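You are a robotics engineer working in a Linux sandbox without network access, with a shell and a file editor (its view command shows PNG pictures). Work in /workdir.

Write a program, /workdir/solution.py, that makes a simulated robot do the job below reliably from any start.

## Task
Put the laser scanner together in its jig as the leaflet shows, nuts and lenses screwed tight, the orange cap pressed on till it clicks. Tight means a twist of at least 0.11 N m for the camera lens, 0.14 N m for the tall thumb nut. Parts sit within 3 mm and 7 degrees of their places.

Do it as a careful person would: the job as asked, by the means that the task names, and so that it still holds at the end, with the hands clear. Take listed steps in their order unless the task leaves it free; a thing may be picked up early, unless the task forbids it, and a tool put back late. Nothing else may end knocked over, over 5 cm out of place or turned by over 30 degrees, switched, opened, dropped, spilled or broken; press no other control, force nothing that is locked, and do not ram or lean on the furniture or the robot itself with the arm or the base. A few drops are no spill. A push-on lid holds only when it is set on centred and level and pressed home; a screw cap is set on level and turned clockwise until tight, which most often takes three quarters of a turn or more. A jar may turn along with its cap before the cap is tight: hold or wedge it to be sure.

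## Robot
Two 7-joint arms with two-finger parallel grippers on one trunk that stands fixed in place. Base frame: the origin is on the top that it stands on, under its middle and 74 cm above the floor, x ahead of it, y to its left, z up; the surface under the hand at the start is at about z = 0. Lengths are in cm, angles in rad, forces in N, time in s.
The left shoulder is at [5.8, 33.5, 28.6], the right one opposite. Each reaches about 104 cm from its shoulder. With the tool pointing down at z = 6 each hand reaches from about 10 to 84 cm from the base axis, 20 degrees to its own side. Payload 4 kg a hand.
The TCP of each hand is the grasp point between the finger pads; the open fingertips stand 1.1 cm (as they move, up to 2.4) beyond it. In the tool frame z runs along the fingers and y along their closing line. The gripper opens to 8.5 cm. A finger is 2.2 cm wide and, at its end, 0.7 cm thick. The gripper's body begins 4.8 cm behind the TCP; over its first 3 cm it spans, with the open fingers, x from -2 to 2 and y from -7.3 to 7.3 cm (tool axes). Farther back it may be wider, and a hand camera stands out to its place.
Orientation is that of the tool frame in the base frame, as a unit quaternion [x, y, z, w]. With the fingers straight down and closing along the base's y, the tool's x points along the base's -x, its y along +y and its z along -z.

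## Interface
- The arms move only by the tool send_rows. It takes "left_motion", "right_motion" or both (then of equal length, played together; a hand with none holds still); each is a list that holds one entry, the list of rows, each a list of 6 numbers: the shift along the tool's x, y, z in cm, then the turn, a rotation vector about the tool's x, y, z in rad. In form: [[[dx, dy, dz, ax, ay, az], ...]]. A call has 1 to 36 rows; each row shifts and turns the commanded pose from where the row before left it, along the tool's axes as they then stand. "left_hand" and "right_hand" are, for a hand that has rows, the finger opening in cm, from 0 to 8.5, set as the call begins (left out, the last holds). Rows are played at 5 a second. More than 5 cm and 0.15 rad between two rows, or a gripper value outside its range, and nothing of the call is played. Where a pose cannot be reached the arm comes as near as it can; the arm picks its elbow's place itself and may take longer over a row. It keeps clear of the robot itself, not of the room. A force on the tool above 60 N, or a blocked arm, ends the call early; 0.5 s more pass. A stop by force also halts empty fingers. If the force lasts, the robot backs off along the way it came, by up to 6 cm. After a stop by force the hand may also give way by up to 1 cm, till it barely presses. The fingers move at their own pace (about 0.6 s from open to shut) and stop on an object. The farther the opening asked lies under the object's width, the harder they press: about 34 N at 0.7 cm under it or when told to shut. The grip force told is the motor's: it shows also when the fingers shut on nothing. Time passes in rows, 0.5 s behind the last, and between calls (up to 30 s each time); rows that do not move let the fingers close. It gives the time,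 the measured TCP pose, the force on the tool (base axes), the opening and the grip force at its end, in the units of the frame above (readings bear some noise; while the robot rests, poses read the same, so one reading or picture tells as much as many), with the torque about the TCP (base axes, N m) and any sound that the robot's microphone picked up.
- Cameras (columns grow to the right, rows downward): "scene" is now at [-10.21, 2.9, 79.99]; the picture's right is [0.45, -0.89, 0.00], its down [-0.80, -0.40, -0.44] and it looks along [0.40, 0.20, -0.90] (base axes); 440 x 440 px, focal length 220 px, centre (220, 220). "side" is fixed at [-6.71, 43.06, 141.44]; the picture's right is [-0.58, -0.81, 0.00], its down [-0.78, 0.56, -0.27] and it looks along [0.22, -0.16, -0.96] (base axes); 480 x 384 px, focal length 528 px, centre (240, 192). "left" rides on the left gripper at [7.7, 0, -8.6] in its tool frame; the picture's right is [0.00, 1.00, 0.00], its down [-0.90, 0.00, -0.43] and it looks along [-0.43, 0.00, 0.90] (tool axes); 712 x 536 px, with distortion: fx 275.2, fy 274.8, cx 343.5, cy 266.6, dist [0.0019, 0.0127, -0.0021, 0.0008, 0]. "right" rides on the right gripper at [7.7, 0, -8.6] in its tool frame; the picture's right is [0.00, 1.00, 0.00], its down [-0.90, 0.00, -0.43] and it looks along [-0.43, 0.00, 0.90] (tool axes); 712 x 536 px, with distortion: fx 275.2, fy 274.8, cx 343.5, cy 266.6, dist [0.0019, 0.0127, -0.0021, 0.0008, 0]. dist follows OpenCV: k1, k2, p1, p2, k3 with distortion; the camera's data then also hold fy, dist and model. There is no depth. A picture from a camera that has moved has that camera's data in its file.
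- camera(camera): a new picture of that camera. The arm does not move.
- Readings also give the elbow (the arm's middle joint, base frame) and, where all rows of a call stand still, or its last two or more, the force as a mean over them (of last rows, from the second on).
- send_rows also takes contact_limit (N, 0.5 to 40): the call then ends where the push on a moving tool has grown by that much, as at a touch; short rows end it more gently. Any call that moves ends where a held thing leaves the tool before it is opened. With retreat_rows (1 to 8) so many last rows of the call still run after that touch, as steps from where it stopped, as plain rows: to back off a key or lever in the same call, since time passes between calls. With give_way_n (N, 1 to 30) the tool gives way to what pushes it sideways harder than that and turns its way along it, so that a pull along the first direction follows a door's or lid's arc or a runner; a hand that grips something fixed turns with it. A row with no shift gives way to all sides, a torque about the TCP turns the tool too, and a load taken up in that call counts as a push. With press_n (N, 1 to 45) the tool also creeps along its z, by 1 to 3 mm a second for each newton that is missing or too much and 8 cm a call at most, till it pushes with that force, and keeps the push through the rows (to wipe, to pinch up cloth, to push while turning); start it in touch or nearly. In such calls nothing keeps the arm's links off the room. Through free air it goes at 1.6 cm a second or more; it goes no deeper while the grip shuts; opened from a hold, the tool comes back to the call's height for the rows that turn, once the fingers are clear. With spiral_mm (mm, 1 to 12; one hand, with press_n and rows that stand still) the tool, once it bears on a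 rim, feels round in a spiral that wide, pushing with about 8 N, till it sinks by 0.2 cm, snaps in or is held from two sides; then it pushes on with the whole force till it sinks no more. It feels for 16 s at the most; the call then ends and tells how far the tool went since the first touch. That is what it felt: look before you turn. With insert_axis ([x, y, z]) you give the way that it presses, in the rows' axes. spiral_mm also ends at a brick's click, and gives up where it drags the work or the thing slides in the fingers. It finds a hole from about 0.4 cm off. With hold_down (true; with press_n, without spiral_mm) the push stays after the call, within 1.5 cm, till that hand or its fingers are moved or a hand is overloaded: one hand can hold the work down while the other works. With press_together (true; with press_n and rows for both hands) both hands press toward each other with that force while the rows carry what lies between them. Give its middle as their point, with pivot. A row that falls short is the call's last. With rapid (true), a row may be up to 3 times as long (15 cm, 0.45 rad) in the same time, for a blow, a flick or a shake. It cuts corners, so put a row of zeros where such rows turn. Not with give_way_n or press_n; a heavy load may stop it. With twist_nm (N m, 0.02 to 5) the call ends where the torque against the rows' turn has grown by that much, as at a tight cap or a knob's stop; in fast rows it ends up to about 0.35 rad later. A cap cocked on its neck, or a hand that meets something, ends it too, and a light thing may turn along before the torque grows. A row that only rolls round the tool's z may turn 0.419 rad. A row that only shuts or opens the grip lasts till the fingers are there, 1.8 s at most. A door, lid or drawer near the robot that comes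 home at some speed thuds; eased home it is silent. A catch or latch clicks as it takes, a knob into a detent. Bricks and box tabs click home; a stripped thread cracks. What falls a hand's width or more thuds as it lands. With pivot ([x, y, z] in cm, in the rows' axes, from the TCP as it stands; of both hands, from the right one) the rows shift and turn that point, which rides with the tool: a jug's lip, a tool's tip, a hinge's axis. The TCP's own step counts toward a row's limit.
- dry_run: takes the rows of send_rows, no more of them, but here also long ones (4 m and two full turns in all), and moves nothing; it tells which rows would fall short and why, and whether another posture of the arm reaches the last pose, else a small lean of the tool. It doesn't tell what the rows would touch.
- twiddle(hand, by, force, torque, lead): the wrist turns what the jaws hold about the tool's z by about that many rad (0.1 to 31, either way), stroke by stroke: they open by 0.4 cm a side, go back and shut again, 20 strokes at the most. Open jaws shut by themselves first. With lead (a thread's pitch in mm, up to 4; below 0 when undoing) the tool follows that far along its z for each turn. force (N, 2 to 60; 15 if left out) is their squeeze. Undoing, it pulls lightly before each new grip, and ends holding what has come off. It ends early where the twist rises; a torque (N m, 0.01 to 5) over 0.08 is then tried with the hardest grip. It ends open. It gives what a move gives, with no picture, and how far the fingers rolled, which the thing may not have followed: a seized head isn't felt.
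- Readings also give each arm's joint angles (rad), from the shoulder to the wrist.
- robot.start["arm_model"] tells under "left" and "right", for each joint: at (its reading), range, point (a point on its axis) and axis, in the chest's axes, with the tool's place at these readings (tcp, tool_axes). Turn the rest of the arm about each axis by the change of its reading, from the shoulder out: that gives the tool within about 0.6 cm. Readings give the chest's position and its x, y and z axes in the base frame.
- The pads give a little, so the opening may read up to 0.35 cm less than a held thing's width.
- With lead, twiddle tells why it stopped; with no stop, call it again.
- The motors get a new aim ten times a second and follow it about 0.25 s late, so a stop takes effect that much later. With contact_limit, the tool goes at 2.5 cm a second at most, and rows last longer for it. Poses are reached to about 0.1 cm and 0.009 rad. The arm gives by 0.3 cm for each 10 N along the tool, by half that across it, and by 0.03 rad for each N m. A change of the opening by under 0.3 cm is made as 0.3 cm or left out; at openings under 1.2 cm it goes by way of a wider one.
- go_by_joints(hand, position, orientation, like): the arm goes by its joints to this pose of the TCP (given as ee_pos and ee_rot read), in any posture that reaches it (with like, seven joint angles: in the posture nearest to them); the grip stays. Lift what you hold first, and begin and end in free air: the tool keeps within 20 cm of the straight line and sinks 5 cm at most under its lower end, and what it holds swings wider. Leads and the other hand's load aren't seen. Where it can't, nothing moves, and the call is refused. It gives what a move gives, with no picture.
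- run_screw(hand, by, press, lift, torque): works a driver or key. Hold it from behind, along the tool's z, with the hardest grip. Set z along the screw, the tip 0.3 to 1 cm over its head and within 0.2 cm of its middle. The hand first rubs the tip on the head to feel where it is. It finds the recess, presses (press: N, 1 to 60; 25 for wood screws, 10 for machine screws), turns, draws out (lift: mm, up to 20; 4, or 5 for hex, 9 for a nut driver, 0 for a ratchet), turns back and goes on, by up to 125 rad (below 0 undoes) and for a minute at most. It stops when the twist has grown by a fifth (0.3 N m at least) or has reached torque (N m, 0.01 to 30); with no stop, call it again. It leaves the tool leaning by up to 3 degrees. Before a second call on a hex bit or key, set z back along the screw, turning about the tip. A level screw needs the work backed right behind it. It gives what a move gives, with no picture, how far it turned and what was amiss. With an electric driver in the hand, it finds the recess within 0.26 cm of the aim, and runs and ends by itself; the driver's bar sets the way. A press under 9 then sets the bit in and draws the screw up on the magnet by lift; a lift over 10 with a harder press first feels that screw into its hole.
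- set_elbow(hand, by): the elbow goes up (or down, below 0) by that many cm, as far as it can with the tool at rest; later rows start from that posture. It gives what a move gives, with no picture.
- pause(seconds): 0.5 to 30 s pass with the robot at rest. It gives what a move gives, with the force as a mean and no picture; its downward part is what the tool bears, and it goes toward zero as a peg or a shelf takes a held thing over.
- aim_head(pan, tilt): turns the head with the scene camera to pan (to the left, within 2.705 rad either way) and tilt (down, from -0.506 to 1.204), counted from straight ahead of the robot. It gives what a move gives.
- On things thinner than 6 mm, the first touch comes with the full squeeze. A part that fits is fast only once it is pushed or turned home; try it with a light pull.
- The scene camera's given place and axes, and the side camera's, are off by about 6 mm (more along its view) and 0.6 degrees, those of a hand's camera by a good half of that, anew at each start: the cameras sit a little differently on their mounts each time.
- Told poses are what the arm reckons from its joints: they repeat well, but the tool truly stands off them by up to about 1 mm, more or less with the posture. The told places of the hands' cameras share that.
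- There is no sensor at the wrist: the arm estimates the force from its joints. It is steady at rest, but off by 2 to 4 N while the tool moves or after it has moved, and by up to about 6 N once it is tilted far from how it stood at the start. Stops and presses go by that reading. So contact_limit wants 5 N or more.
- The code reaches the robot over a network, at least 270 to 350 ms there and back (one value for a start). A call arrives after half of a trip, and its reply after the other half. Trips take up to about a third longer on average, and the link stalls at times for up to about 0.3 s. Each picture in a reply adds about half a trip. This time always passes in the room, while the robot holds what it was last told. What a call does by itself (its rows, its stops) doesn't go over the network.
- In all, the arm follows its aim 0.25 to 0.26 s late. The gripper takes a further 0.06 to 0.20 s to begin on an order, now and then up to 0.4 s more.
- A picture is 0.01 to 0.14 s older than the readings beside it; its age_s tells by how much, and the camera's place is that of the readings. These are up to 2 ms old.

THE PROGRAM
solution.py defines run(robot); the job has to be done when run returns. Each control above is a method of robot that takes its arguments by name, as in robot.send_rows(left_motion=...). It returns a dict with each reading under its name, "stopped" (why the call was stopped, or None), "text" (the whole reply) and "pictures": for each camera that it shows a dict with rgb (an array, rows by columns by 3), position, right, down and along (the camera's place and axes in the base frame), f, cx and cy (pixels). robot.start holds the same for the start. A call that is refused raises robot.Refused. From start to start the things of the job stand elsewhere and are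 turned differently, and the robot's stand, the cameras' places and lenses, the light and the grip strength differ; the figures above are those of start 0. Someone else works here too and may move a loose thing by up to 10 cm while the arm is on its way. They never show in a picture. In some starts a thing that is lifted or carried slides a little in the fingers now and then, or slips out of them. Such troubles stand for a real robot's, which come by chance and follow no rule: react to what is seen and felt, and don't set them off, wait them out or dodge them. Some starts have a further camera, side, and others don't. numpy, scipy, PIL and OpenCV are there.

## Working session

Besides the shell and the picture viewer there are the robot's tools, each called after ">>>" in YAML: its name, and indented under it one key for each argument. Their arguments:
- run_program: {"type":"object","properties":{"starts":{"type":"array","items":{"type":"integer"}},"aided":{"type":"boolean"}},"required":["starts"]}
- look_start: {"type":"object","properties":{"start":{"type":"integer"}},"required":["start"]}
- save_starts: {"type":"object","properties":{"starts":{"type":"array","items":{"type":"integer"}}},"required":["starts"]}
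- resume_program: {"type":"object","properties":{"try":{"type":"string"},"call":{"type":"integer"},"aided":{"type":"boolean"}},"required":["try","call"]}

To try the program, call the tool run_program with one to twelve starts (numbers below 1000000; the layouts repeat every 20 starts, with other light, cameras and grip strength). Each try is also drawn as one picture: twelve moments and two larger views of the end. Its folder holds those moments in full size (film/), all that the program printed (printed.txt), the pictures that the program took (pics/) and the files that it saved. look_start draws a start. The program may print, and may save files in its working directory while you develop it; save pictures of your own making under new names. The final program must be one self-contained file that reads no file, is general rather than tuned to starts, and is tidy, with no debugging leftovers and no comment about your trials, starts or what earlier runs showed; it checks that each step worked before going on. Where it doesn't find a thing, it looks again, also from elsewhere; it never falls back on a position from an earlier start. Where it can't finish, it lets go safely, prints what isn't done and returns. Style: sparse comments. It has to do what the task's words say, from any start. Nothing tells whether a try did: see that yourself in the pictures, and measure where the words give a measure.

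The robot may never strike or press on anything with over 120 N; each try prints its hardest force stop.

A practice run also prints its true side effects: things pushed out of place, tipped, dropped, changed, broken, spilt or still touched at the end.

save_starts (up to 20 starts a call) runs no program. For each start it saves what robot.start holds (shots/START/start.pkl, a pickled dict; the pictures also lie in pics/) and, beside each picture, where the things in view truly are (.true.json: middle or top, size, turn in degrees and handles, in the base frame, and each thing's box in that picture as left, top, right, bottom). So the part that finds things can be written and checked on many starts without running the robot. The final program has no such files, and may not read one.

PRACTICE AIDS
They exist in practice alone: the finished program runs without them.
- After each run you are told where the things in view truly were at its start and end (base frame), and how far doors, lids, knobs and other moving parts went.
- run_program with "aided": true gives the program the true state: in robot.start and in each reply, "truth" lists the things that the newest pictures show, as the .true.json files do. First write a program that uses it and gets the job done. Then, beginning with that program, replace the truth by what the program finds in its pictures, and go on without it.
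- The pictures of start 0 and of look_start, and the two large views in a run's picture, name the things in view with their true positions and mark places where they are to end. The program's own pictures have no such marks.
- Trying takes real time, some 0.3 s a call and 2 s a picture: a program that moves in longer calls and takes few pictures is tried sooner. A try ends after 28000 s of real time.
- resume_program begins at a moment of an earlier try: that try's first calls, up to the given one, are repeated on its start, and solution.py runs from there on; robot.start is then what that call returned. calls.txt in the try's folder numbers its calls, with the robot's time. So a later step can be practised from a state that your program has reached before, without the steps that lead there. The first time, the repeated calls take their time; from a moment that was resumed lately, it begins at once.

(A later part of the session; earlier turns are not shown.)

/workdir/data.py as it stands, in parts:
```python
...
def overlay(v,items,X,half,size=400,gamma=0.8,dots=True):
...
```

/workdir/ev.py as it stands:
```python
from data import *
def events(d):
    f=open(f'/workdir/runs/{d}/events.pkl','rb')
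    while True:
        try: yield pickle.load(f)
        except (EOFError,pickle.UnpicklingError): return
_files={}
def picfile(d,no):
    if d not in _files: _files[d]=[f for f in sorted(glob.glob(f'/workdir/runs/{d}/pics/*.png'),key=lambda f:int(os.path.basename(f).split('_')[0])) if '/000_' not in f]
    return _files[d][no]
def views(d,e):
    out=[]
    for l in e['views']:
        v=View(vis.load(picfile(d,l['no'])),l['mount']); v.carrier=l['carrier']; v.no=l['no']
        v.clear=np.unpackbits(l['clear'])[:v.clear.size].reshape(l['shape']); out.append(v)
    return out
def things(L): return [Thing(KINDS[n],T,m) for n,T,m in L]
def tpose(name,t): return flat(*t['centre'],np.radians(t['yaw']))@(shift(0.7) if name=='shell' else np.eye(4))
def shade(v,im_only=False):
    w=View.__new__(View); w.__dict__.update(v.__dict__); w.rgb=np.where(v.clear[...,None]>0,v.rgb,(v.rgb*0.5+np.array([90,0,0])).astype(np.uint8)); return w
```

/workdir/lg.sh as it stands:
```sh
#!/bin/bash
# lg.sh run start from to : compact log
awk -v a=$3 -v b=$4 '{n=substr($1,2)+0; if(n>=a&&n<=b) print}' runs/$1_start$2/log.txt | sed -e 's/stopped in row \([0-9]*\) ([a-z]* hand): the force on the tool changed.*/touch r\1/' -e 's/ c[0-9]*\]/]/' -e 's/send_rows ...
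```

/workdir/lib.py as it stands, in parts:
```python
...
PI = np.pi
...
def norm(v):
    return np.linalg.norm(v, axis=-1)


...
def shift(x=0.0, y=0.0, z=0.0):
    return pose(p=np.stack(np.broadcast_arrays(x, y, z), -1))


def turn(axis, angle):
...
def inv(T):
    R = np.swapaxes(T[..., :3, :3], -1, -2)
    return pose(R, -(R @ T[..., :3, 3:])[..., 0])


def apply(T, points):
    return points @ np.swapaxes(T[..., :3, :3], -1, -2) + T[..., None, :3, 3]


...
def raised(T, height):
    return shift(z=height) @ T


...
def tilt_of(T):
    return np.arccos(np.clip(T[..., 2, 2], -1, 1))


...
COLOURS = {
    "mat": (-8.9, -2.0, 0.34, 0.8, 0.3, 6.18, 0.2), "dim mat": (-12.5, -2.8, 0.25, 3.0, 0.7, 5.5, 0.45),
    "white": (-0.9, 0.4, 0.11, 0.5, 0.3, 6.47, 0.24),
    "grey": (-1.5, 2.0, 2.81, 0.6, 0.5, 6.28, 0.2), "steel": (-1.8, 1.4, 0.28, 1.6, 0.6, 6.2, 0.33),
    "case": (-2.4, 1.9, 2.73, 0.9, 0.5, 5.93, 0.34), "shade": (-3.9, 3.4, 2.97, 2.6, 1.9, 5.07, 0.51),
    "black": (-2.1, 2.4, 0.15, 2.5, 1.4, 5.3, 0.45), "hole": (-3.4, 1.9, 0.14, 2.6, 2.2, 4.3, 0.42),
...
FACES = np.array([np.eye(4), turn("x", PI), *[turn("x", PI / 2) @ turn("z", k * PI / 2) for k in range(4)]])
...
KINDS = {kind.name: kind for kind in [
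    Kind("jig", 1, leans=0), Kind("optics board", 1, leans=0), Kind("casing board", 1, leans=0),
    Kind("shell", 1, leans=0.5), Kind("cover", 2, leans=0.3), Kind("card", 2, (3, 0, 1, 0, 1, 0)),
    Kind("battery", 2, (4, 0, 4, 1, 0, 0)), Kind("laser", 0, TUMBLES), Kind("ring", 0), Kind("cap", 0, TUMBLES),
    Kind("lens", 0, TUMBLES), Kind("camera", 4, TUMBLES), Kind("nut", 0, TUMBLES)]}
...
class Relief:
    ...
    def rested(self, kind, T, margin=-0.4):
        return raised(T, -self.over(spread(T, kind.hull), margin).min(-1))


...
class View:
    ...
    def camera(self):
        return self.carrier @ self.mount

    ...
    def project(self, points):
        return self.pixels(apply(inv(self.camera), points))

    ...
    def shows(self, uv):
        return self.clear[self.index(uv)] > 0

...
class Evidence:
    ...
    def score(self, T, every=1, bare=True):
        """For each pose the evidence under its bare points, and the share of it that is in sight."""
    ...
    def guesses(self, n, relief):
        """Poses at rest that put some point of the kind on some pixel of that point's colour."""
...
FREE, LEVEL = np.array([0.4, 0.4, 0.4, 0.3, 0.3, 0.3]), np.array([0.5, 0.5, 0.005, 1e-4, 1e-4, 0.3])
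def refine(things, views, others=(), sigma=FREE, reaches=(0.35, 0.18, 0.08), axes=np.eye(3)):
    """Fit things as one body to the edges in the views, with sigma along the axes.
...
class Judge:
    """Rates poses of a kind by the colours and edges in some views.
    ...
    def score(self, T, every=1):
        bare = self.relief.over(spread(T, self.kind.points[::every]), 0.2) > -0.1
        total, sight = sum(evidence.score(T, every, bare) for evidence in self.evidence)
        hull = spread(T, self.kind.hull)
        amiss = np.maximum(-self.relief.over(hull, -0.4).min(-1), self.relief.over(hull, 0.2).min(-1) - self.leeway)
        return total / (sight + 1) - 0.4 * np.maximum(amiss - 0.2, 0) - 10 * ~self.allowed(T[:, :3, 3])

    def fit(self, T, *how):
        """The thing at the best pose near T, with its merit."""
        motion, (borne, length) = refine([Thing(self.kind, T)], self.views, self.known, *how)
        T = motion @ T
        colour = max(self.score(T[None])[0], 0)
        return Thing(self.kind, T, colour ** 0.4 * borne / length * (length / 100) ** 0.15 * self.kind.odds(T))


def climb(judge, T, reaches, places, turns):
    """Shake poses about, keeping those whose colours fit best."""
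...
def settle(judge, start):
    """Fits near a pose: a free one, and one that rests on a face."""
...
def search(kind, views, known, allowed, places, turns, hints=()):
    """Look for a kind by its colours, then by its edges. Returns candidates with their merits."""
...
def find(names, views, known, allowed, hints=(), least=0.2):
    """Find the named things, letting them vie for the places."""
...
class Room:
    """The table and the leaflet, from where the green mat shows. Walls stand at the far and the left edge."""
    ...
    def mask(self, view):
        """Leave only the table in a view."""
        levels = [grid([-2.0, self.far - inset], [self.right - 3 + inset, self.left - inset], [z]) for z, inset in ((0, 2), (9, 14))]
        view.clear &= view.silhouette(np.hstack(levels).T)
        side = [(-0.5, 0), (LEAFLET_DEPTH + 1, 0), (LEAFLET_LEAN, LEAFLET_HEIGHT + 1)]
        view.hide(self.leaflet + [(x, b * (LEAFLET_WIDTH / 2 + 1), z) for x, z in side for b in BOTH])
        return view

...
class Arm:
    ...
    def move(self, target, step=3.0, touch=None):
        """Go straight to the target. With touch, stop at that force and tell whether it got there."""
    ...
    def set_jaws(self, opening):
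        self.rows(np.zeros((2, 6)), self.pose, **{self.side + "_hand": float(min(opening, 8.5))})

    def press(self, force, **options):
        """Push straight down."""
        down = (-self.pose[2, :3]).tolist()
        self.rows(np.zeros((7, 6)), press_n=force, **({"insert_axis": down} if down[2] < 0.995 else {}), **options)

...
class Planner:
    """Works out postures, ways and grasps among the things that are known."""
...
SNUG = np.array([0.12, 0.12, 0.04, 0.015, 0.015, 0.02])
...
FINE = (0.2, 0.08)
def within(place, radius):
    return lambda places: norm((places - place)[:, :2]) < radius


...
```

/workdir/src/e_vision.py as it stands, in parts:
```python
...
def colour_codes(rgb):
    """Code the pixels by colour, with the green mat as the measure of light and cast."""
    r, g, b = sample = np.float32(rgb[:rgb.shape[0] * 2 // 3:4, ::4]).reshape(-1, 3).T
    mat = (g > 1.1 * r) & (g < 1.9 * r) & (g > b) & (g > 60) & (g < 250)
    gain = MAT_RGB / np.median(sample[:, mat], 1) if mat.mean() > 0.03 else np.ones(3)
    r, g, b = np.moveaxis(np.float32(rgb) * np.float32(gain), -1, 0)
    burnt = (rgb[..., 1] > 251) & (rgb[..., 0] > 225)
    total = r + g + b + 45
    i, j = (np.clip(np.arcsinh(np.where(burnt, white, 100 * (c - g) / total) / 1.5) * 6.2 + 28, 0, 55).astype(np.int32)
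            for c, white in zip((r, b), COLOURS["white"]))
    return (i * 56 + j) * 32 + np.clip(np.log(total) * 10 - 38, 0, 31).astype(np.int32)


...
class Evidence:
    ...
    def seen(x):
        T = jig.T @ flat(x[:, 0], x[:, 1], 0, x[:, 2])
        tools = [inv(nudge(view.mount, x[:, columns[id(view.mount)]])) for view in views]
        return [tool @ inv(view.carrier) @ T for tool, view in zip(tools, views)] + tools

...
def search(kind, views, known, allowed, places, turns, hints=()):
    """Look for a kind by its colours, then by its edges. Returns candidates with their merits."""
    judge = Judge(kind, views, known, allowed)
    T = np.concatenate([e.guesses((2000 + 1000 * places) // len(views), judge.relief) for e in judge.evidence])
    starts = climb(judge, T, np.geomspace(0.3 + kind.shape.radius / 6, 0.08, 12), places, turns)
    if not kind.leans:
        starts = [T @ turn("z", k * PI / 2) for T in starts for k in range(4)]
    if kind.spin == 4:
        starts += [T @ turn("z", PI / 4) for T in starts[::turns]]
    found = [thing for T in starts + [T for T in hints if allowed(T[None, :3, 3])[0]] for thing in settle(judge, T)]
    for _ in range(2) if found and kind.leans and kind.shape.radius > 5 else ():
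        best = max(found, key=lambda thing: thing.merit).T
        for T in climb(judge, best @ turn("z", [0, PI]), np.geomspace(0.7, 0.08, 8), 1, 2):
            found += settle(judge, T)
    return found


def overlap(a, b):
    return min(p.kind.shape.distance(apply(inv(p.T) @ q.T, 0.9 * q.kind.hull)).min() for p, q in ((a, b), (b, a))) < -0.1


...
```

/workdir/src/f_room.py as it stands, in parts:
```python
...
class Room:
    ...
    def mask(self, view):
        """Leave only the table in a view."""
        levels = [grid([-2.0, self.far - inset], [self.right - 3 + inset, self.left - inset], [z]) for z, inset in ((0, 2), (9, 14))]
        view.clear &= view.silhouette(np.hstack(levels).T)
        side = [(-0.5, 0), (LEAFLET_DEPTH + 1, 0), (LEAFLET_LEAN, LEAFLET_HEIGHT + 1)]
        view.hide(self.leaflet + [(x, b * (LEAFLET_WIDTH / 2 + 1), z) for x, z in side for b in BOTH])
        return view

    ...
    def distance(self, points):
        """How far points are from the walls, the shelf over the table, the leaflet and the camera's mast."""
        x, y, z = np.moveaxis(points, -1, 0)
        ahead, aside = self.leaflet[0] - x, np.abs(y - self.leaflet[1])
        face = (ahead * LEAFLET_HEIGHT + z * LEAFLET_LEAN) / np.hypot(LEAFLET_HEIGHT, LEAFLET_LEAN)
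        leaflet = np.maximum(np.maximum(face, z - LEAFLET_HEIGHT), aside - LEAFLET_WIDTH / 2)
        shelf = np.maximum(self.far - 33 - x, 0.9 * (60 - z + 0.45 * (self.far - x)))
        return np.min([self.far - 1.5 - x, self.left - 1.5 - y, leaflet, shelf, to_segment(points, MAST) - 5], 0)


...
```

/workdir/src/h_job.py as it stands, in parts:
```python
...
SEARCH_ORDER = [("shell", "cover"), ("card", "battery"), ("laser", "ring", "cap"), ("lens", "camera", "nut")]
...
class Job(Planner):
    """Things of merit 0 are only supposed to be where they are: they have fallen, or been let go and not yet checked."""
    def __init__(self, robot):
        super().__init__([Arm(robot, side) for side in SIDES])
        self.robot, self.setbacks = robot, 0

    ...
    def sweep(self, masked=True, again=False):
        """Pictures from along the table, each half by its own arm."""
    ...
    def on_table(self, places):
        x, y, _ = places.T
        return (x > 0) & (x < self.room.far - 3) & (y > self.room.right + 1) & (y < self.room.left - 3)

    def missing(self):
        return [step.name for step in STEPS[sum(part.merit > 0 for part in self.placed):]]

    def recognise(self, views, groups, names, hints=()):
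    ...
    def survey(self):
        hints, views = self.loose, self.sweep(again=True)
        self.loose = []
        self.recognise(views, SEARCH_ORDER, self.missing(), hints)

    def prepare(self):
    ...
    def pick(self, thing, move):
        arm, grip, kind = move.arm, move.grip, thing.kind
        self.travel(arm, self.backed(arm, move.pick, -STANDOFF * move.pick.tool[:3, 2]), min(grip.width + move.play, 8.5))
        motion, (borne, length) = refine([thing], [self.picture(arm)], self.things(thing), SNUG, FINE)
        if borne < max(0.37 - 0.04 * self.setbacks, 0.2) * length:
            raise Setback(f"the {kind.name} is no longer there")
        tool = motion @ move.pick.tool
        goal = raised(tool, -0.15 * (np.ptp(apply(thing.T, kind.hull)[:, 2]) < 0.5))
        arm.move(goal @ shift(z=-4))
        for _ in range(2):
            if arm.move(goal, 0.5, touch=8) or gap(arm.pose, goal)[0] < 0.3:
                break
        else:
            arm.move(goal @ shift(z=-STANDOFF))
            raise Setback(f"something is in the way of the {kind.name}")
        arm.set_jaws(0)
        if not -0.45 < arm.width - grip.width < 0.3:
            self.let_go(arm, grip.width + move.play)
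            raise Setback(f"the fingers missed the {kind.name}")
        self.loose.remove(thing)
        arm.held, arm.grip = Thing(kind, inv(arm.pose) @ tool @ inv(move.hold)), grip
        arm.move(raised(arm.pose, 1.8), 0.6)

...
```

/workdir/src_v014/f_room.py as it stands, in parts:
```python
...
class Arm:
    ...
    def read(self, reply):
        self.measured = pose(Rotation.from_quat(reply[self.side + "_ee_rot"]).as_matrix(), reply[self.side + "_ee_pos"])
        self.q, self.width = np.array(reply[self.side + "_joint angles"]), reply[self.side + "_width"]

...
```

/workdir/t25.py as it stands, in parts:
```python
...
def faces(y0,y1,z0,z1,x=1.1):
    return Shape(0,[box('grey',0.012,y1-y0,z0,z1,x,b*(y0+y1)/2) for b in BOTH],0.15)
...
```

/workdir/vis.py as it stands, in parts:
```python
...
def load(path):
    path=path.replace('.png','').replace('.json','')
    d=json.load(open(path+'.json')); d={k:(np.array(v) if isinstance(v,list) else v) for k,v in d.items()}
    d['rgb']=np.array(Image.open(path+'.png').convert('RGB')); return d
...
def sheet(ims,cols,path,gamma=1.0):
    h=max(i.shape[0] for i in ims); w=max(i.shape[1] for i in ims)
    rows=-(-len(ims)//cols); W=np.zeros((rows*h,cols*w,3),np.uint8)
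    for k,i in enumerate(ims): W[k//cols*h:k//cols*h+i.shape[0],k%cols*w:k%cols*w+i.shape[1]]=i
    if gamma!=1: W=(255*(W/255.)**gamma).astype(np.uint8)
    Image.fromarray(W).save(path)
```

```bash
cd /workdir; for f in runs/01[45]_*/log.txt; do awk -v f=${f:5:12} '/plan /{p=$0} /hand.: 0.0/{w=$0} /Slip/{sub(/^[^]]*\] */,"",p); match(w,/ w [0-9.]+ g [0-9.]+/); split(w,a,/[ t]/); s=$0; sub(/.*Slip the /,"",s); sub(/slipped out @ ..assemble., .advance., /,"",s); gsub(/[\x27,]/,"",s); print f,$1,$2,"closed",a[3],substr(w,RSTART,RLENGTH),"|",substr(p,1,62),"|",s}' $f; done | cut -c1-200; for f in runs/01[45]_*/log.txt; do echo -n "${f:5:12}:$(grep -c 'hand.: 0.0' $f)/$(grep -c '\] *pick$' $f) "; done
```

```text
014_start1/l [146 t345 closed 340  w 1.01 g 33.2 | plan left w1.0 play 1.4 cost 2.7 lean 8 hold [ 0.59 -0.    2.6 | battery slipped out @ [assemble attempt insert travel fly swing call]
014_start5/l [93 t265 closed 263  w 5.8 g 44.6 | plan left w5.8 play 1.4 cost 1.9 lean 0 hold [-0.    0.   -0.2 | shell slipped out @ [assemble attempt pick move rows call]
014_start5/l raise Slip(f"the closed 289  w 5.8 g 44.8 | plan left w5.8 play 1.4 cost 1.9 lean 0 hold [-0.    0.   -0.2 |     raise Slip(f"the {self.held.kind.name} slipped out")
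014_start5/l <run_path>.Slip: the closed 289  w 5.8 g 44.8 | seat | <run_path>.Slip: the shell slipped out
015_start13/ [61 t195 closed 188  w 5.8 g 42.3 | plan left w5.8 play 1.4 cost 1.8 lean 0 hold [-0.   -0.   -0.2 | shell carry insert hover travel fly swing call]
015_start13/ [112 t306 closed 300  w 7.6 g 43.0 | plan left w7.6 play 1.4 cost 6.2 lean 37 hold [0.46 0.   1.92] | card carry insert hover travel fly swing call]
015_start14/ [60 t178 closed 174  w 5.8 g 44.6 | plan left w5.8 play 1.4 cost 1.9 lean 0 hold [-0.   -0.   -0.3 | shell carry insert hover travel fly swing call]
015_start14/ [84 t232 closed 228  w 5.8 g 44.1 | plan left w5.8 play 1.4 cost 1.9 lean 0 hold [-0.   -0.   -0.3 | shell carry insert hover travel fly swing call]
015_start14/ [304 t665 closed 660  w 5.8 g 44.8 | plan left w5.8 play 1.4 cost 2.2 lean 0 hold [-0.28 -0.    1.3 | cover carry insert hover travel fly swing call]
015_start16/ [133 t372 closed 268  w 5.8 g 32.1 | plan left w5.8 play 1.4 cost 1.7 lean 2 hold [-0.   -0.   -0.2 | shell carry insert hover travel fly move rows call]
015_start16/ [302 t800 closed 795  w 7.0 g 32.9 | plan left w7.0 play 1.4 cost 6.0 lean 21 hold [0.84 0.   1.78] | battery carry set_down travel fly swing call]
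015_start16/ [343 t887 closed 872  w 7.0 g 32.6 | plan left w7.0 play 1.4 cost 8.2 lean 31 hold [ 0.28 -0.    1. | battery carry set_down travel fly move rows call]
015_start16/ [391 t993 closed 989  w 1.01 g 32.4 | plan left w1.0 play 1.4 cost 1.9 lean 3 hold [ 0.   -0.    2.5 | battery carry insert hover travel fly swing call]
015_start16/ [610 t1504 closed 1501  w 3.01 g 32.2 | plan left w3.0 play 1.4 cost 1.4 lean 0 hold [-0.   -0.    1.5 | camera carry insert hover travel fly move rows call]
015_start16/ [656 t1622 closed 1612  w 3.01 g 32.2 | plan left w3.0 play 1.4 cost 3.2 lean 30 hold [ 0.71 -0.    2. | camera put_aside set_down travel fly swing call]
015_start16/ [748 t1891 closed 1884  w 4.19 g 33.5 | plan left w4.2 play 1.4 cost 4.2 lean 23 hold [ 0.   -0.    1. | camera carry set_down travel fly swing call]
015_start8/l [91 t252 closed 249  w 0.26 g 33.6 | plan left w0.3 play 1.4 cost 1.7 lean 0 hold [ 0.   -0.    2.5 | card carry insert hover travel fly move rows call]
015_start8/l [322 t736 closed 731  w 5.81 g 39.0 | plan left w5.8 play 1.4 cost 2.2 lean 0 hold [-0.   -0.    1.1 | cover carry insert hover travel fly swing call]
014_start0/l:10/10 014_start1/l:9/10 014_start11/:17/17 014_start17/:10/10 014_start18/:15/15 014_start3/l:6/6 014_start4/l:18/18 014_start5/l:3/3 014_start7/l:9/10 014_start9/l:7/7 015_start10/:19/24 015_start12/:11/16 015_start13/:7/7 015_start14/:19/24 015_start15/:10/10 015_start16/:19/19 015_start19/:15/15 015_start2/l:17/17 015_start6/l:10/10 015_start8/l:19/22 
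```

```bash
cd /workdir && python - <<'E'
def sub(f,a,b,n=1):
    s=open(f).read(); assert s.count(a)>=1,(f,a); open(f,'w').write(s.replace(a,b,n))
sub('src/h_job.py','''        tool = motion @ move.pick.tool
        goal = raised(tool, -0.15 * (np.ptp(apply(thing.T, kind.hull)[:, 2]) < 0.5))
''','''        goal = motion @ move.pick.tool
''')
sub('src/h_job.py','''        arm.set_jaws(0)
        if not -0.45''','''        if np.ptp(apply(thing.T, kind.hull)[:, 2]) < 0.5:
            arm.press(6)
        arm.set_jaws(0)
        if not -0.45''')
sub('src/h_job.py','inv(arm.pose) @ tool @ inv(move.hold)','inv(arm.pose) @ goal @ inv(move.hold)')
E
python build.py dev_hook.py
cat > t43.py <<'E'
from ev import *
import sys,time
runs=sorted(os.path.basename(p) for p in glob.glob('runs/01[45]_start*'))
for k in eval(sys.argv[1]):
    d=runs[k]; t0=time.time()
    E=[]
    for e in events(d):
        if e['what']=='find' and len(e['views'])>10: E.append(e)
        elif E: break
    e=E[0]; st=pickle.load(open(sorted(glob.glob(f'runs/{d}/state*.pkl'),key=os.path.getmtime)[0],'rb'))
    j=Job.__new__(Job); Planner.__init__(j,[]); j.room=Room.__new__(Room); j.room.__dict__.update(st['room']); j.fixed=things(e['fixed'])
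    V=[j.room.mask(v) for v in views(d,e)]
    boards=("optics board","casing board")
    j.recognise(V,[SEARCH_ORDER[0],boards,*SEARCH_ORDER[1:]],[*boards,*j.missing()])
    old=[n for n,_,_ in st['loose']]; out=[]
    for t in j.loose:
        n=t.kind.name; ts=e['truth'].get(n,[])
        if not ts: out.append(n+'?'); continue
        u=min(ts,key=lambda u:norm(tpose(n,u)[:3,3]-t.place)); err=norm(tpose(n,u)[:3,3]-t.place); dt=abs(np.degrees(tilt_of(t.T))-u['tilt'])
        if err>0.7 or dt>20 and n!='battery': out.append(f'{n} err {err:.1f} dtilt {dt:.0f} m{t.merit:.2f}')
    miss=j.missing()
    for t in j.loose: miss.remove(t.kind.name)
    print(d,'old',len(old),'new',len(j.loose),'missing',miss,out,'least %.2f'%min(t.merit for t in j.loose),f'{time.time()-t0:.0f}s',flush=True)
E
cat par.sh; time bash par.sh t43.py
```

```text
export OPENBLAS_NUM_THREADS=1; (python $1 "range(0,10)" $2 > o1.txt 2>&1 & python $1 "range(10,20)" $2 > o2.txt 2>&1; wait); cat o1.txt o2.txt
014_start0 old 14 new 14 missing [] ['nut err 0.2 dtilt 180 m0.33'] least 0.33 37s
014_start1 old 14 new 14 missing [] [] least 0.51 41s
014_start11 old 14 new 14 missing [] [] least 0.45 39s
014_start17 old 14 new 14 missing [] [] least 0.56 36s
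014_start18 old 13 new 14 missing [] [] least 0.52 34s
014_start3 old 14 new 14 missing [] [] least 0.51 36s
014_start4 old 14 new 14 missing [] [] least 0.37 36s
014_start5 old 14 new 14 missing [] [] least 0.23 40s
014_start7 old 14 new 14 missing [] [] least 0.36 38s
014_start9 old 14 new 14 missing [] [] least 0.37 36s
015_start10 old 14 new 14 missing [] [] least 0.49 43s
015_start12 old 14 new 14 missing [] [] least 0.48 38s
015_start13 old 14 new 14 missing [] [] least 0.56 38s
015_start14 old 14 new 14 missing [] [] least 0.53 36s
015_start15 old 13 new 14 missing [] [] least 0.36 35s
015_start16 old 12 new 14 missing [] [] least 0.46 37s
015_start19 old 14 new 14 missing [] [] least 0.46 38s
015_start2 old 12 new 14 missing [] [] least 0.49 37s
015_start6 old 14 new 14 missing [] [] least 0.47 37s
015_start8 old 13 new 12 missing ['nut', 'nut'] [] least 0.45 35s
real	6m17.526s
user	12m13.988s
sys	0m6.073s
```

```bash
cd /workdir && cat > t38.py <<'E'
from ev import *
import sys
d='015_start8'
ims=[]
kind=KINDS['nut']
st=pickle.load(open(sorted(glob.glob(f'runs/{d}/state*.pkl'),key=os.path.getmtime)[0],'rb'))
j=Job.__new__(Job); Planner.__init__(j,[]); j.room=Room.__new__(Room); j.room.__dict__.update(st['room'])
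e=[e for e,_ in zip(events(d),range(12)) if e['what']=='find' and len(e['views'])>10][-1]
V=[j.room.mask(v) for v in views(d,e)]; known=things(e['known']); known=[t for t in known if t.kind.name!='nut']
print([t.kind.name for t in known],e['truth']['nut'])
J=Judge(kind,V,known,j.on_table)
T=np.concatenate([ev.guesses(6000//len(V),J.relief) for ev in J.evidence])
sc=J.score(T,4)
for u in e['truth']['nut']:
    near=norm(T[:,:3,3]-u['centre'])<1.5
    print('guesses near',near.sum(),'best',sc[near].max() if near.any() else None)
s=climb(J,T,np.geomspace(0.3+kind.shape.radius/6,0.08,12),6,1)
for t in s+[tpose('nut',u) for u in e['truth']['nut']]:
    print(t[:3,3],J.score(t[None]))
    vs=sorted([v for v in V if v.shows(v.project(t[None,:3,3]))[0]],key=lambda v:norm(v.camera[:3,3]-t[:3,3]))
    ims.append(overlay(shade(vs[0]),[(kind.shape,t)],t[:3,3],6,300))
vis.sheet(ims,4,'v/b.png')
E
python t38.py
```

```text
['jig', 'optics board', 'casing board', 'cover', 'shell', 'battery', 'card', 'ring', 'ring', 'cap', 'laser', 'lens', 'camera', 'camera', 'lens'] [{'name': 'tall thumb nut', 'centre': [22.7, 1.6, 1.2], 'size': [2.2, 2.2, 2.3], 'yaw': 141.0, 'tilt': 0, 'foot_top_z': [0.0, 2.3]}, {'name': 'tall thumb nut', 'centre': [24.9, -5.6, 2.0], 'size': [2.2, 2.2, 2.3], 'yaw': 84.0, 'tilt': 0, 'foot_top_z': [0.8, 3.1]}]
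guesses near 102 best 0.2721318006515503
guesses near 59 best 0.15227380394935608
[ 28.52 -38.9    1.07] [0.36]
[ 25.13 -39.03   1.47] [0.35]
[ 22.27 -39.04   0.98] [0.32]
[22.68  1.7   1.11] [0.31]
[ 17.62 -39.33   1.04] [0.29]
[1.5  3.86 1.09] [0.26]Traceback (most recent call last):
  File "/workdir/t38.py", line 21, in <module>
    ims.append(overlay(shade(vs[0]),[(kind.shape,t)],t[:3,3],6,300))
                             ~~^^^
IndexError: list index out of range
```

View /workdir/v/b.png

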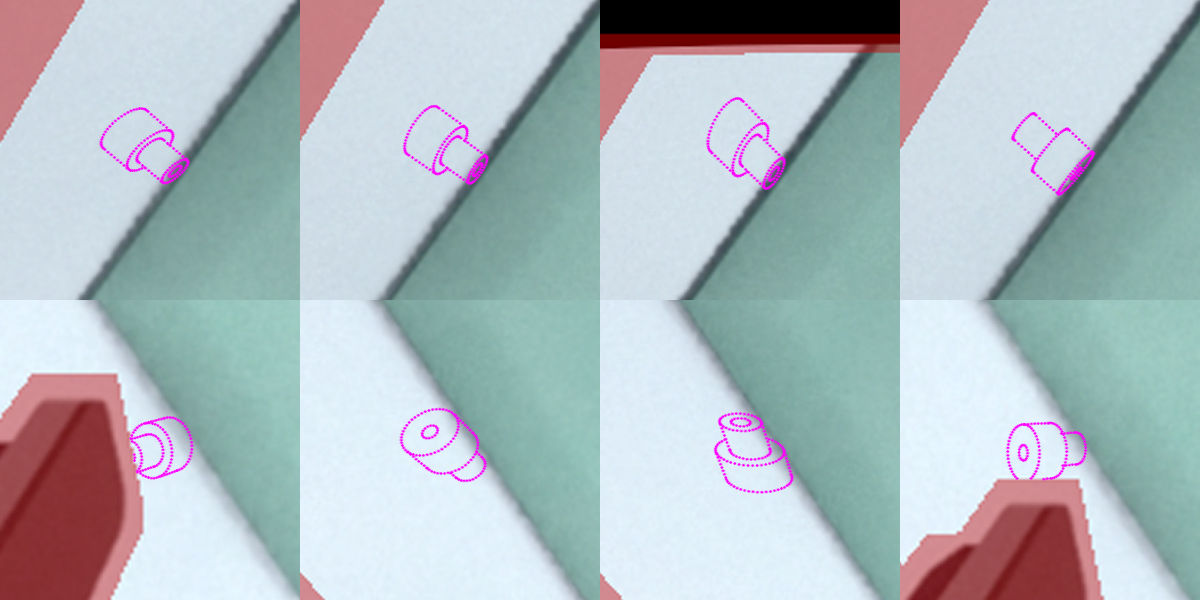

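```bash
cd /workdir && python - <<'E'
def sub(f,a,b,n=1):
    s=open(f).read(); assert s.count(a)>=1,(f,a); open(f,'w').write(s.replace(a,b,n))
sub('src/f_room.py','[self.right - 3 + inset, self.left - inset]','[self.right + inset, self.left - inset]')
sub('src/h_job.py','(x > 0) & (x < self.room.far - 3) & (y > self.room.right + 1)','(x > 2) & (x < self.room.far - 3) & (y > self.room.right + 3)')
sub('t38.py','    ims.append(overlay','    if vs: ims.append(overlay')
E
python build.py dev_hook.py; python t38.py; grep room runs/015_start8/log.txt; python -c "
import pickle,glob
print(pickle.load(open(glob.glob('/workdir/runs/00[789]_start8')[0]+'/shots.pkl','rb'))['table'])"
```

```text
['jig', 'optics board', 'casing board', 'cover', 'shell', 'battery', 'card', 'ring', 'ring', 'cap', 'laser', 'lens', 'camera', 'camera', 'lens'] [{'name': 'tall thumb nut', 'centre': [22.7, 1.6, 1.2], 'size': [2.2, 2.2, 2.3], 'yaw': 141.0, 'tilt': 0, 'foot_top_z': [0.0, 2.3]}, {'name': 'tall thumb nut', 'centre': [24.9, -5.6, 2.0], 'size': [2.2, 2.2, 2.3], 'yaw': 84.0, 'tilt': 0, 'foot_top_z': [0.8, 3.1]}]
guesses near 103 best 0.2588726878166199
guesses near 65 best 0.1615113914012909
[ 28.83 -38.78   1.21] [0.36]
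[ 24.48 -38.93   1.13] [0.35]
[ 26.86 -38.97   0.99] [0.34]
[22.78  1.6   1.1 ] [0.31]
[24.93 -5.59  1.81] [0.3]
[ 19.57 -38.96   1.28] [0.27]
[22.7  1.6  1.2] [0.2]
[24.9 -5.6  2. ] [0.19]
[4 t4 c4]   room 72 -42 93 [51.5 25.   0. ] None
[28 t62 c5]   room 74 -42 93 [52.5 23.   0. ] [62.3, 23.7, 13.3]
(np.float64(71.0), np.float64(-42.0), np.float64(93.0))
```

View /workdir/v/b.png

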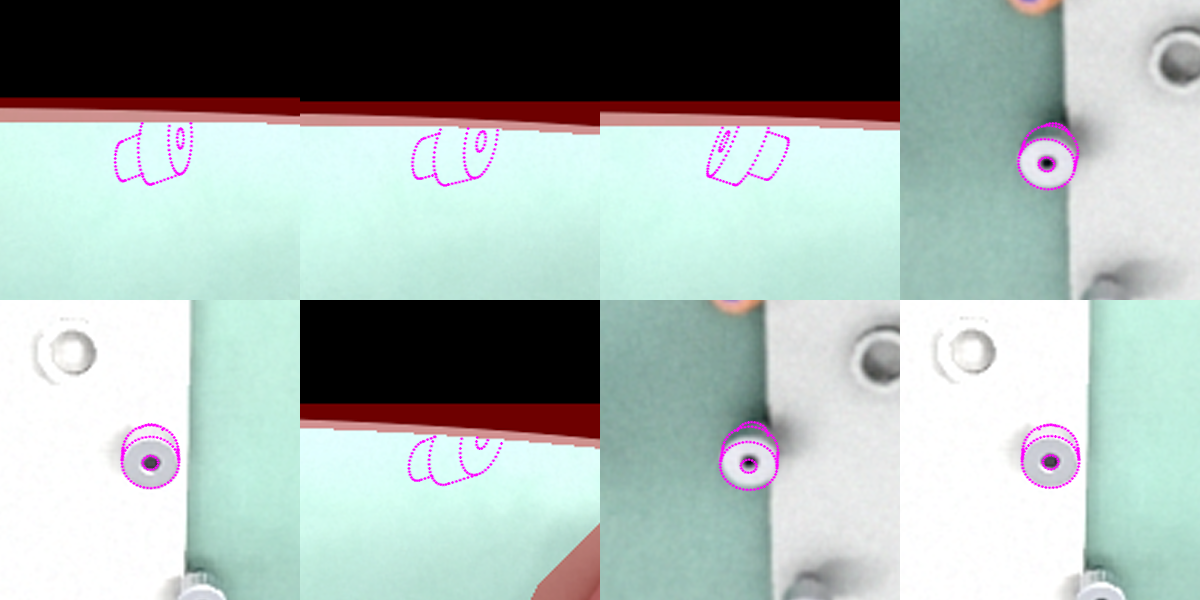

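```bash
cd /workdir && python - <<'E'
def sub(f,a,b,n=1):
    s=open(f).read(); assert s.count(a)>=1,(f,a); open(f,'w').write(s.replace(a,b,n))
sub('src/e_vision.py','''    burnt = (rgb[..., 1] > 251) & (rgb[..., 0] > 225)
''','''    burnt = [(rgb[..., 1] > 251) & pale for pale in (rgb[..., 0] > 225, r > 0.68 * g)]
''')
sub('src/e_vision.py','''np.where(burnt, white, 100 * (c - g) / total) / 1.5) * 6.2 + 28, 0, 55).astype(np.int32)
            for c, white in zip((r, b), COLOURS["white"]))''','''np.select(burnt, known, 100 * (c - g) / total) / 1.5) * 6.2 + 28, 0, 55).astype(np.int32)
            for c, *known in zip((r, b), COLOURS["white"], COLOURS["mat"]))''')
sub('src/f_room.py','self.far - 1.5 - x, self.left','self.far - 3 - x, self.left')
E
python build.py dev_hook.py; python t38.py
```

```text
['jig', 'optics board', 'casing board', 'cover', 'shell', 'battery', 'card', 'ring', 'ring', 'cap', 'laser', 'lens', 'camera', 'camera', 'lens'] [{'name': 'tall thumb nut', 'centre': [22.7, 1.6, 1.2], 'size': [2.2, 2.2, 2.3], 'yaw': 141.0, 'tilt': 0, 'foot_top_z': [0.0, 2.3]}, {'name': 'tall thumb nut', 'centre': [24.9, -5.6, 2.0], 'size': [2.2, 2.2, 2.3], 'yaw': 84.0, 'tilt': 0, 'foot_top_z': [0.8, 3.1]}]
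guesses near 175 best 0.22185374796390533
guesses near 109 best 0.23092015087604523
[22.73  1.61  1.12] [0.29]
[24.91 -5.51  1.88] [0.28]
[2.16 3.13 1.03] [0.25]
[11.31 36.56  1.43] [0.22]
[25.82 55.83  1.93] [0.12]
[22.7  1.6  1.2] [0.2]
[24.9 -5.6  2. ] [0.19]
```

```bash
cd /workdir && cat > t44.py <<'E'
from ev import *
import sys
for d,lo,hi,name in [('015_start8',610,700,'lens'),('015_start12',320,460,'nut')]:
    for e in events(d):
        if e['what']=='find' and lo<=e['n']<=hi and len(e['views'])<=3 and name in e['names']:
            V=views(d,e); ts=e['now'].get(name)
            if not ts: continue
            c=e['hints'][0][1][:3,3] if e['hints'] else ts[0]['centre']
            out=[]
            for rep in range(2):
                r=find(e['names'],V,things(e['known']),within(np.array(c),5),[],0.1)
                out+=[f'{t.kind.name} tilt {np.degrees(tilt_of(t.T)):.0f} m{t.merit:.2f}' for t in r]
            print(d,e['n'],'was',[(n,round(np.degrees(tilt_of(T))),round(float(m),2)) for n,T,m in e['result']],'now',out,'true',[t['tilt'] for t in ts])
E
python t44.py; ./lg.sh 015 12 322 336 170
```

```text
015_start8 613 was [('lens', 90, 0.41)] now ['lens tilt 90 m0.50', 'lens tilt 90 m0.56'] true [0, 90]
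015_start8 625 was [('lens', 180, 0.31)] now ['lens tilt 180 m0.32', 'lens tilt 90 m0.35'] true [0, 90]
015_start8 640 was [('lens', 90, 0.41)] now ['lens tilt 90 m0.46', 'lens tilt 90 m0.43'] true [0, 90]
015_start8 671 was [('lens', 180, 0.27)] now ['lens tilt 180 m0.26', 'lens tilt 115 m0.23'] true [0, 90]
015_start12 327 was [('nut', 90, 0.38)] now ['nut tilt 90 m0.44', 'nut tilt 90 m0.43'] true [0, 90]
015_start12 342 was [('nut', 2, 0.43)] now ['nut tilt 0 m0.45', 'nut tilt 0 m0.44'] true [0, 90]
015_start12 375 was [] now ['nut tilt 90 m0.21', 'nut tilt 90 m0.22'] true [0, 90]
015_start12 375 was [('nut', 90, 0.35)] now [] true [0, 90]
015_start12 381 was [('nut', 90, 0.36)] now ['nut tilt 90 m0.42', 'nut tilt 90 m0.44'] true [0, 90]
015_start12 391 was [('nut', 90, 0.3)] now ['nut tilt 90 m0.38', 'nut tilt 90 m0.37'] true [0, 90]
015_start12 402 was [('nut', 90, 0.49)] now ['nut tilt 90 m0.50', 'nut tilt 90 m0.50'] true [0, 90]
015_start12 439 was [('nut', 90, 0.37)] now ['nut tilt 90 m0.43', 'nut tilt 90 m0.43'] true [0, 90]
015_start12 449 was [('nut', 90, 0.4)] now ['nut tilt 90 m0.45', 'nut tilt 90 m0.45'] true [0, 90]
[327 t718] find [nut, lens] pics [81, 82, 83]
[327 t718] 0.38 nut [41.29 14.39 1.03] tilt 90 | true tilt 90 err [0.19 -0.01 -0.07]
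[327 t718] plan left w2.3 play 1.4 cost 3.5 lean 8 hold [-0. -0. 1.91] table [38.19 17.4 2.99] lean 8
[327 t718] pick
[328 t722] . left {left_hand: 3.6999999999999997} p [44.14 11.39 9.45] F [-1.3 0.5 -2.7] w 3.68 g 0.0 
[330 t730] fit pick 0.43 pics [84] moved [-0.05 -0.04 0.01] 0.5deg nut [41.24 14.36 1.04] tilt 90 | true tilt 90 err [0.14 -0.04 -0.06]
[331 t732] . left {contact_limit: 20} p [40.79 15.18 6.92] F [-1.4 2.7 -0.9] w 3.68 g 0.1 
[332 t735] . left {contact_limit: 8} p [40.95 14.62 3.04] F [-2.9 1.8 -1.9] w 3.68 g 0.1 
[333 t736] . left {left_hand: 0.0} p [40.95 14.63 3.02] F [-3.1 1.7 -1.8] w 0.0 g 34.0 
[334 t738] . left {left_hand: 3.6999999999999997} p [40.95 14.63 3.02] F [-3. 1.7 -1.9] w 3.68 g 0.1 
[335 t740] !!! SETBACK Setback the fingers missed the nut @ [assemble, advance, carry, pick]
[335 t740] === attempt nut 7
[335 t740] plan left w2.2 play 1.4 cost 2.2 lean 0 hold [0. -0. 2.75] seat
[336 t742] . left {left_hand: 8.5} p [40.74 15.42 8.93] F [-0.7 2.4 -3.7] w 8.52 g 0.1 
```

```bash
cd /workdir && cat > t44.py <<'E'
from ev import *
d='015_start8'; kind=KINDS['lens']; ims=[]
E=[e for e in events(d) if e['what']=='find' and e['n'] in (613,625,640,671) and len(e['views'])==3]
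for e,g in ((E[1],E[0]),(E[3],E[2])):
    V=views(d,e); J=Judge(kind,V,things(e['known']))
    for T in (g['result'][0][1],e['result'][0][1]):
        b=max(settle(J,T),key=lambda t:t.merit)
        print(e['n'],b.place,'m %.2f'%b.merit,'col %.2f'%J.score(b.T[None])[0],refine([b],V,J.known,SNUG,FINE)[1])
        ims+=[overlay(shade(v),[(kind.shape,b.T)],b.place,3.5,260) for v in V]
vis.sheet(ims,6,'v/b.png')
E
python t44.py
```

```text
625 [ 29.99 -18.57   1.39] m 0.37 col 0.16 [226.24 345.63]
625 [ 30.02 -18.95   1.66] m 0.32 col 0.32 [151.2  397.53]
671 [ 29.95 -18.72   1.39] m 0.39 col 0.24 [210.88 348.4 ]
671 [ 29.85 -19.08   1.66] m 0.27 col 0.34 [125.08 403.01]
```

View /workdir/v/b.png

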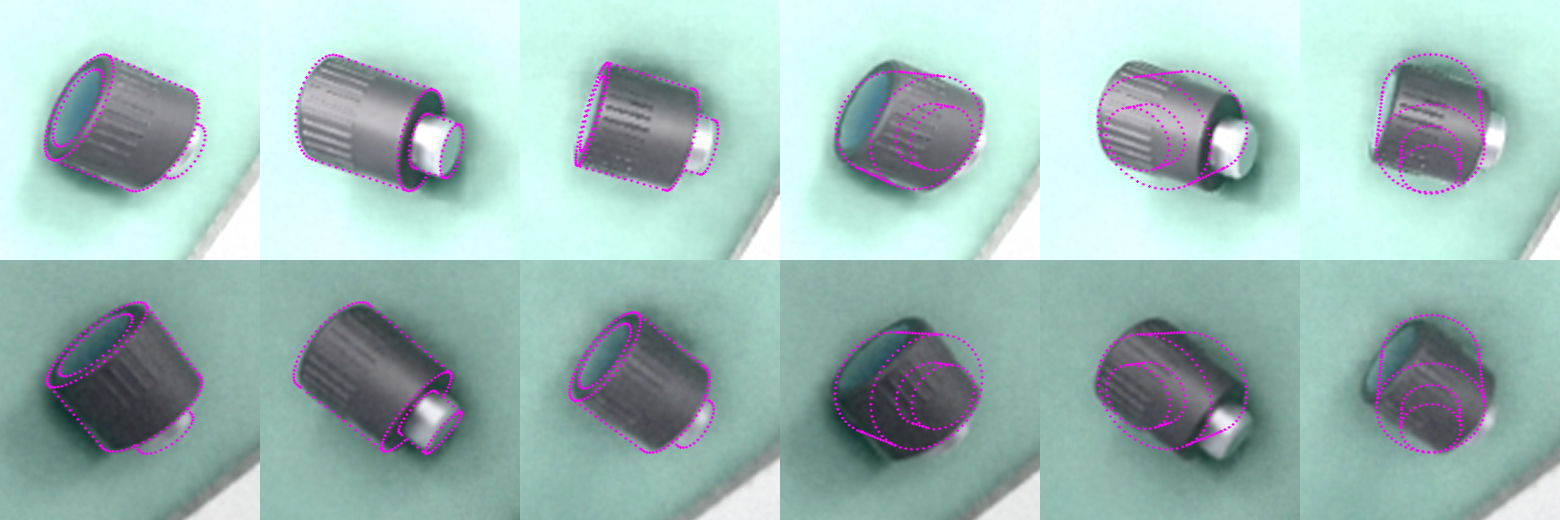

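```bash
cd /workdir && cat > t44.py <<'E'
from ev import *
import time
d='015_start8'; kind=KINDS['lens']; ims=[]
E=[e for e in events(d) if e['what']=='find' and e['n'] in (625,671) and len(e['views'])==3]
def search2(kind,views,known,allowed,places,turns):
    found=search(kind,views,known,allowed,places,turns); judge=Judge(kind,views,known,allowed)
    best=max(found,key=lambda t:t.merit)
    for T in judge.relief.rested(kind,shift(*best.place)@turn('z',np.arange(10)*PI/5)@FACES[2]):
        found+=settle(judge,judge.fit(T,LEVEL,(0.7,0.35)).T)[-1:]
    return found
for e in E:
    V=views(d,e); c=e['hints'][0][1][:3,3]
    for lab,f,turns in (('4',search,4),('8',search,8),('restart',search2,4)):
        t0=time.process_time(); out=[]
        for rep in range(6):
            b=max(f(kind,V,things(e['known']),within(c,5),4,turns),key=lambda t:t.merit); out.append(f'{np.degrees(tilt_of(b.T)):.0f}/{b.merit:.2f}')
        print(e['n'],lab,out,'%.1fs'%((time.process_time()-t0)/6))
E
python t44.py
```

```text
625 4 ['180/0.30', '90/0.41', '180/0.30', '90/0.39', '90/0.40', '180/0.32'] 1.1s
625 8 ['90/0.38', '180/0.31', '90/0.39', '180/0.26', '180/0.30', '90/0.40'] 1.4s
625 restart ['90/0.42', '90/0.42', '90/0.42', '90/0.42', '90/0.42', '90/0.42'] 2.3s
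671 4 ['180/0.27', '180/0.26', '90/0.22', '180/0.27', '90/0.40', '90/0.41'] 1.2s
671 8 ['90/0.22', '180/0.26', '90/0.40', '180/0.23', '90/0.41', '180/0.27'] 1.3s
671 restart ['90/0.40', '90/0.40', '90/0.42', '90/0.40', '90/0.39', '90/0.40'] 2.1s
```

```bash
cd /workdir && python - <<'E'
def sub(f,a,b,n=1):
    s=open(f).read(); assert s.count(a)>=1,(f,a); open(f,'w').write(s.replace(a,b,n))
sub('src/e_vision.py','''            found += settle(judge, T)
    return found
''','''            found += settle(judge, T)
    if found and kind.faces[1]:
        best = max(found, key=lambda thing: thing.merit)
        for T in judge.relief.rested(kind, shift(*best.place) @ np.r_[turn("z", np.arange(10) * PI / 5) @ FACES[2], FACES[:2]]):
            found.append(judge.fit(judge.fit(T, LEVEL, (0.7, 0.35)).T, LEVEL))
    return found
''')
sub('src/h_job.py','''        hints, views = self.loose, self.sweep(again=True)
        self.loose = []
        self.recognise(views, SEARCH_ORDER, self.missing(), hints)
''','''        """Find all loose things anew. Those that don't show are taken to be where they were."""
        hints, views = self.loose, self.sweep(again=True)
        self.loose = []
        self.recognise(views, SEARCH_ORDER, self.missing(), hints)
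        for hint in hints:
            lacking = self.missing().count(hint.kind.name) > sum(thing.kind is hint.kind for thing in self.loose)
            if lacking and not any(overlap(hint, thing) for thing in self.loose):
                self.loose.append(hint)
''')
E
python build.py dev_hook.py
cat > t45.py <<'E'
from ev import *
import sys,time
runs=sorted(os.path.basename(p) for p in glob.glob('runs/01[45]_start*'))
n=0
for k in eval(sys.argv[1]):
    d=runs[k]; seen=set()
    for e in events(d):
        if e['what']=='find' and len(e['views'])<=3 and e['hints'] and e['result'] and KINDS[e['names'][0]].faces[1]:
            c=e['hints'][0][1][:3,3]; key=tuple((c/3).round())
            if key in seen: continue
            seen.add(key); n+=1
            r=find(e['names'],views(d,e),things(e['known']),within(c,5),[],0.25)
            if len(r)<len(e['result']): print(d,e['n'],'lost',e['names'])
            for t in r:
                nm=t.kind.name; ts=e['now'].get(nm,[])
                u=min(ts,key=lambda u:norm(tpose(nm,u)[:3,3]-t.place)) if ts else None
                if u is None or norm(tpose(nm,u)[:3,3]-t.place)>0.5 or abs(np.degrees(tilt_of(t.T))-u['tilt'])>10: print(d,e['n'],nm,t.place,'tilt %.0f m %.2f'%(np.degrees(tilt_of(t.T)),t.merit),u and (u['centre'],u['tilt']),flush=True)
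print(n,'cases')
E
time bash par.sh t45.py
```

```text
57 cases
80 cases
real	4m7.058s
user	7m9.317s
sys	0m4.073s
```

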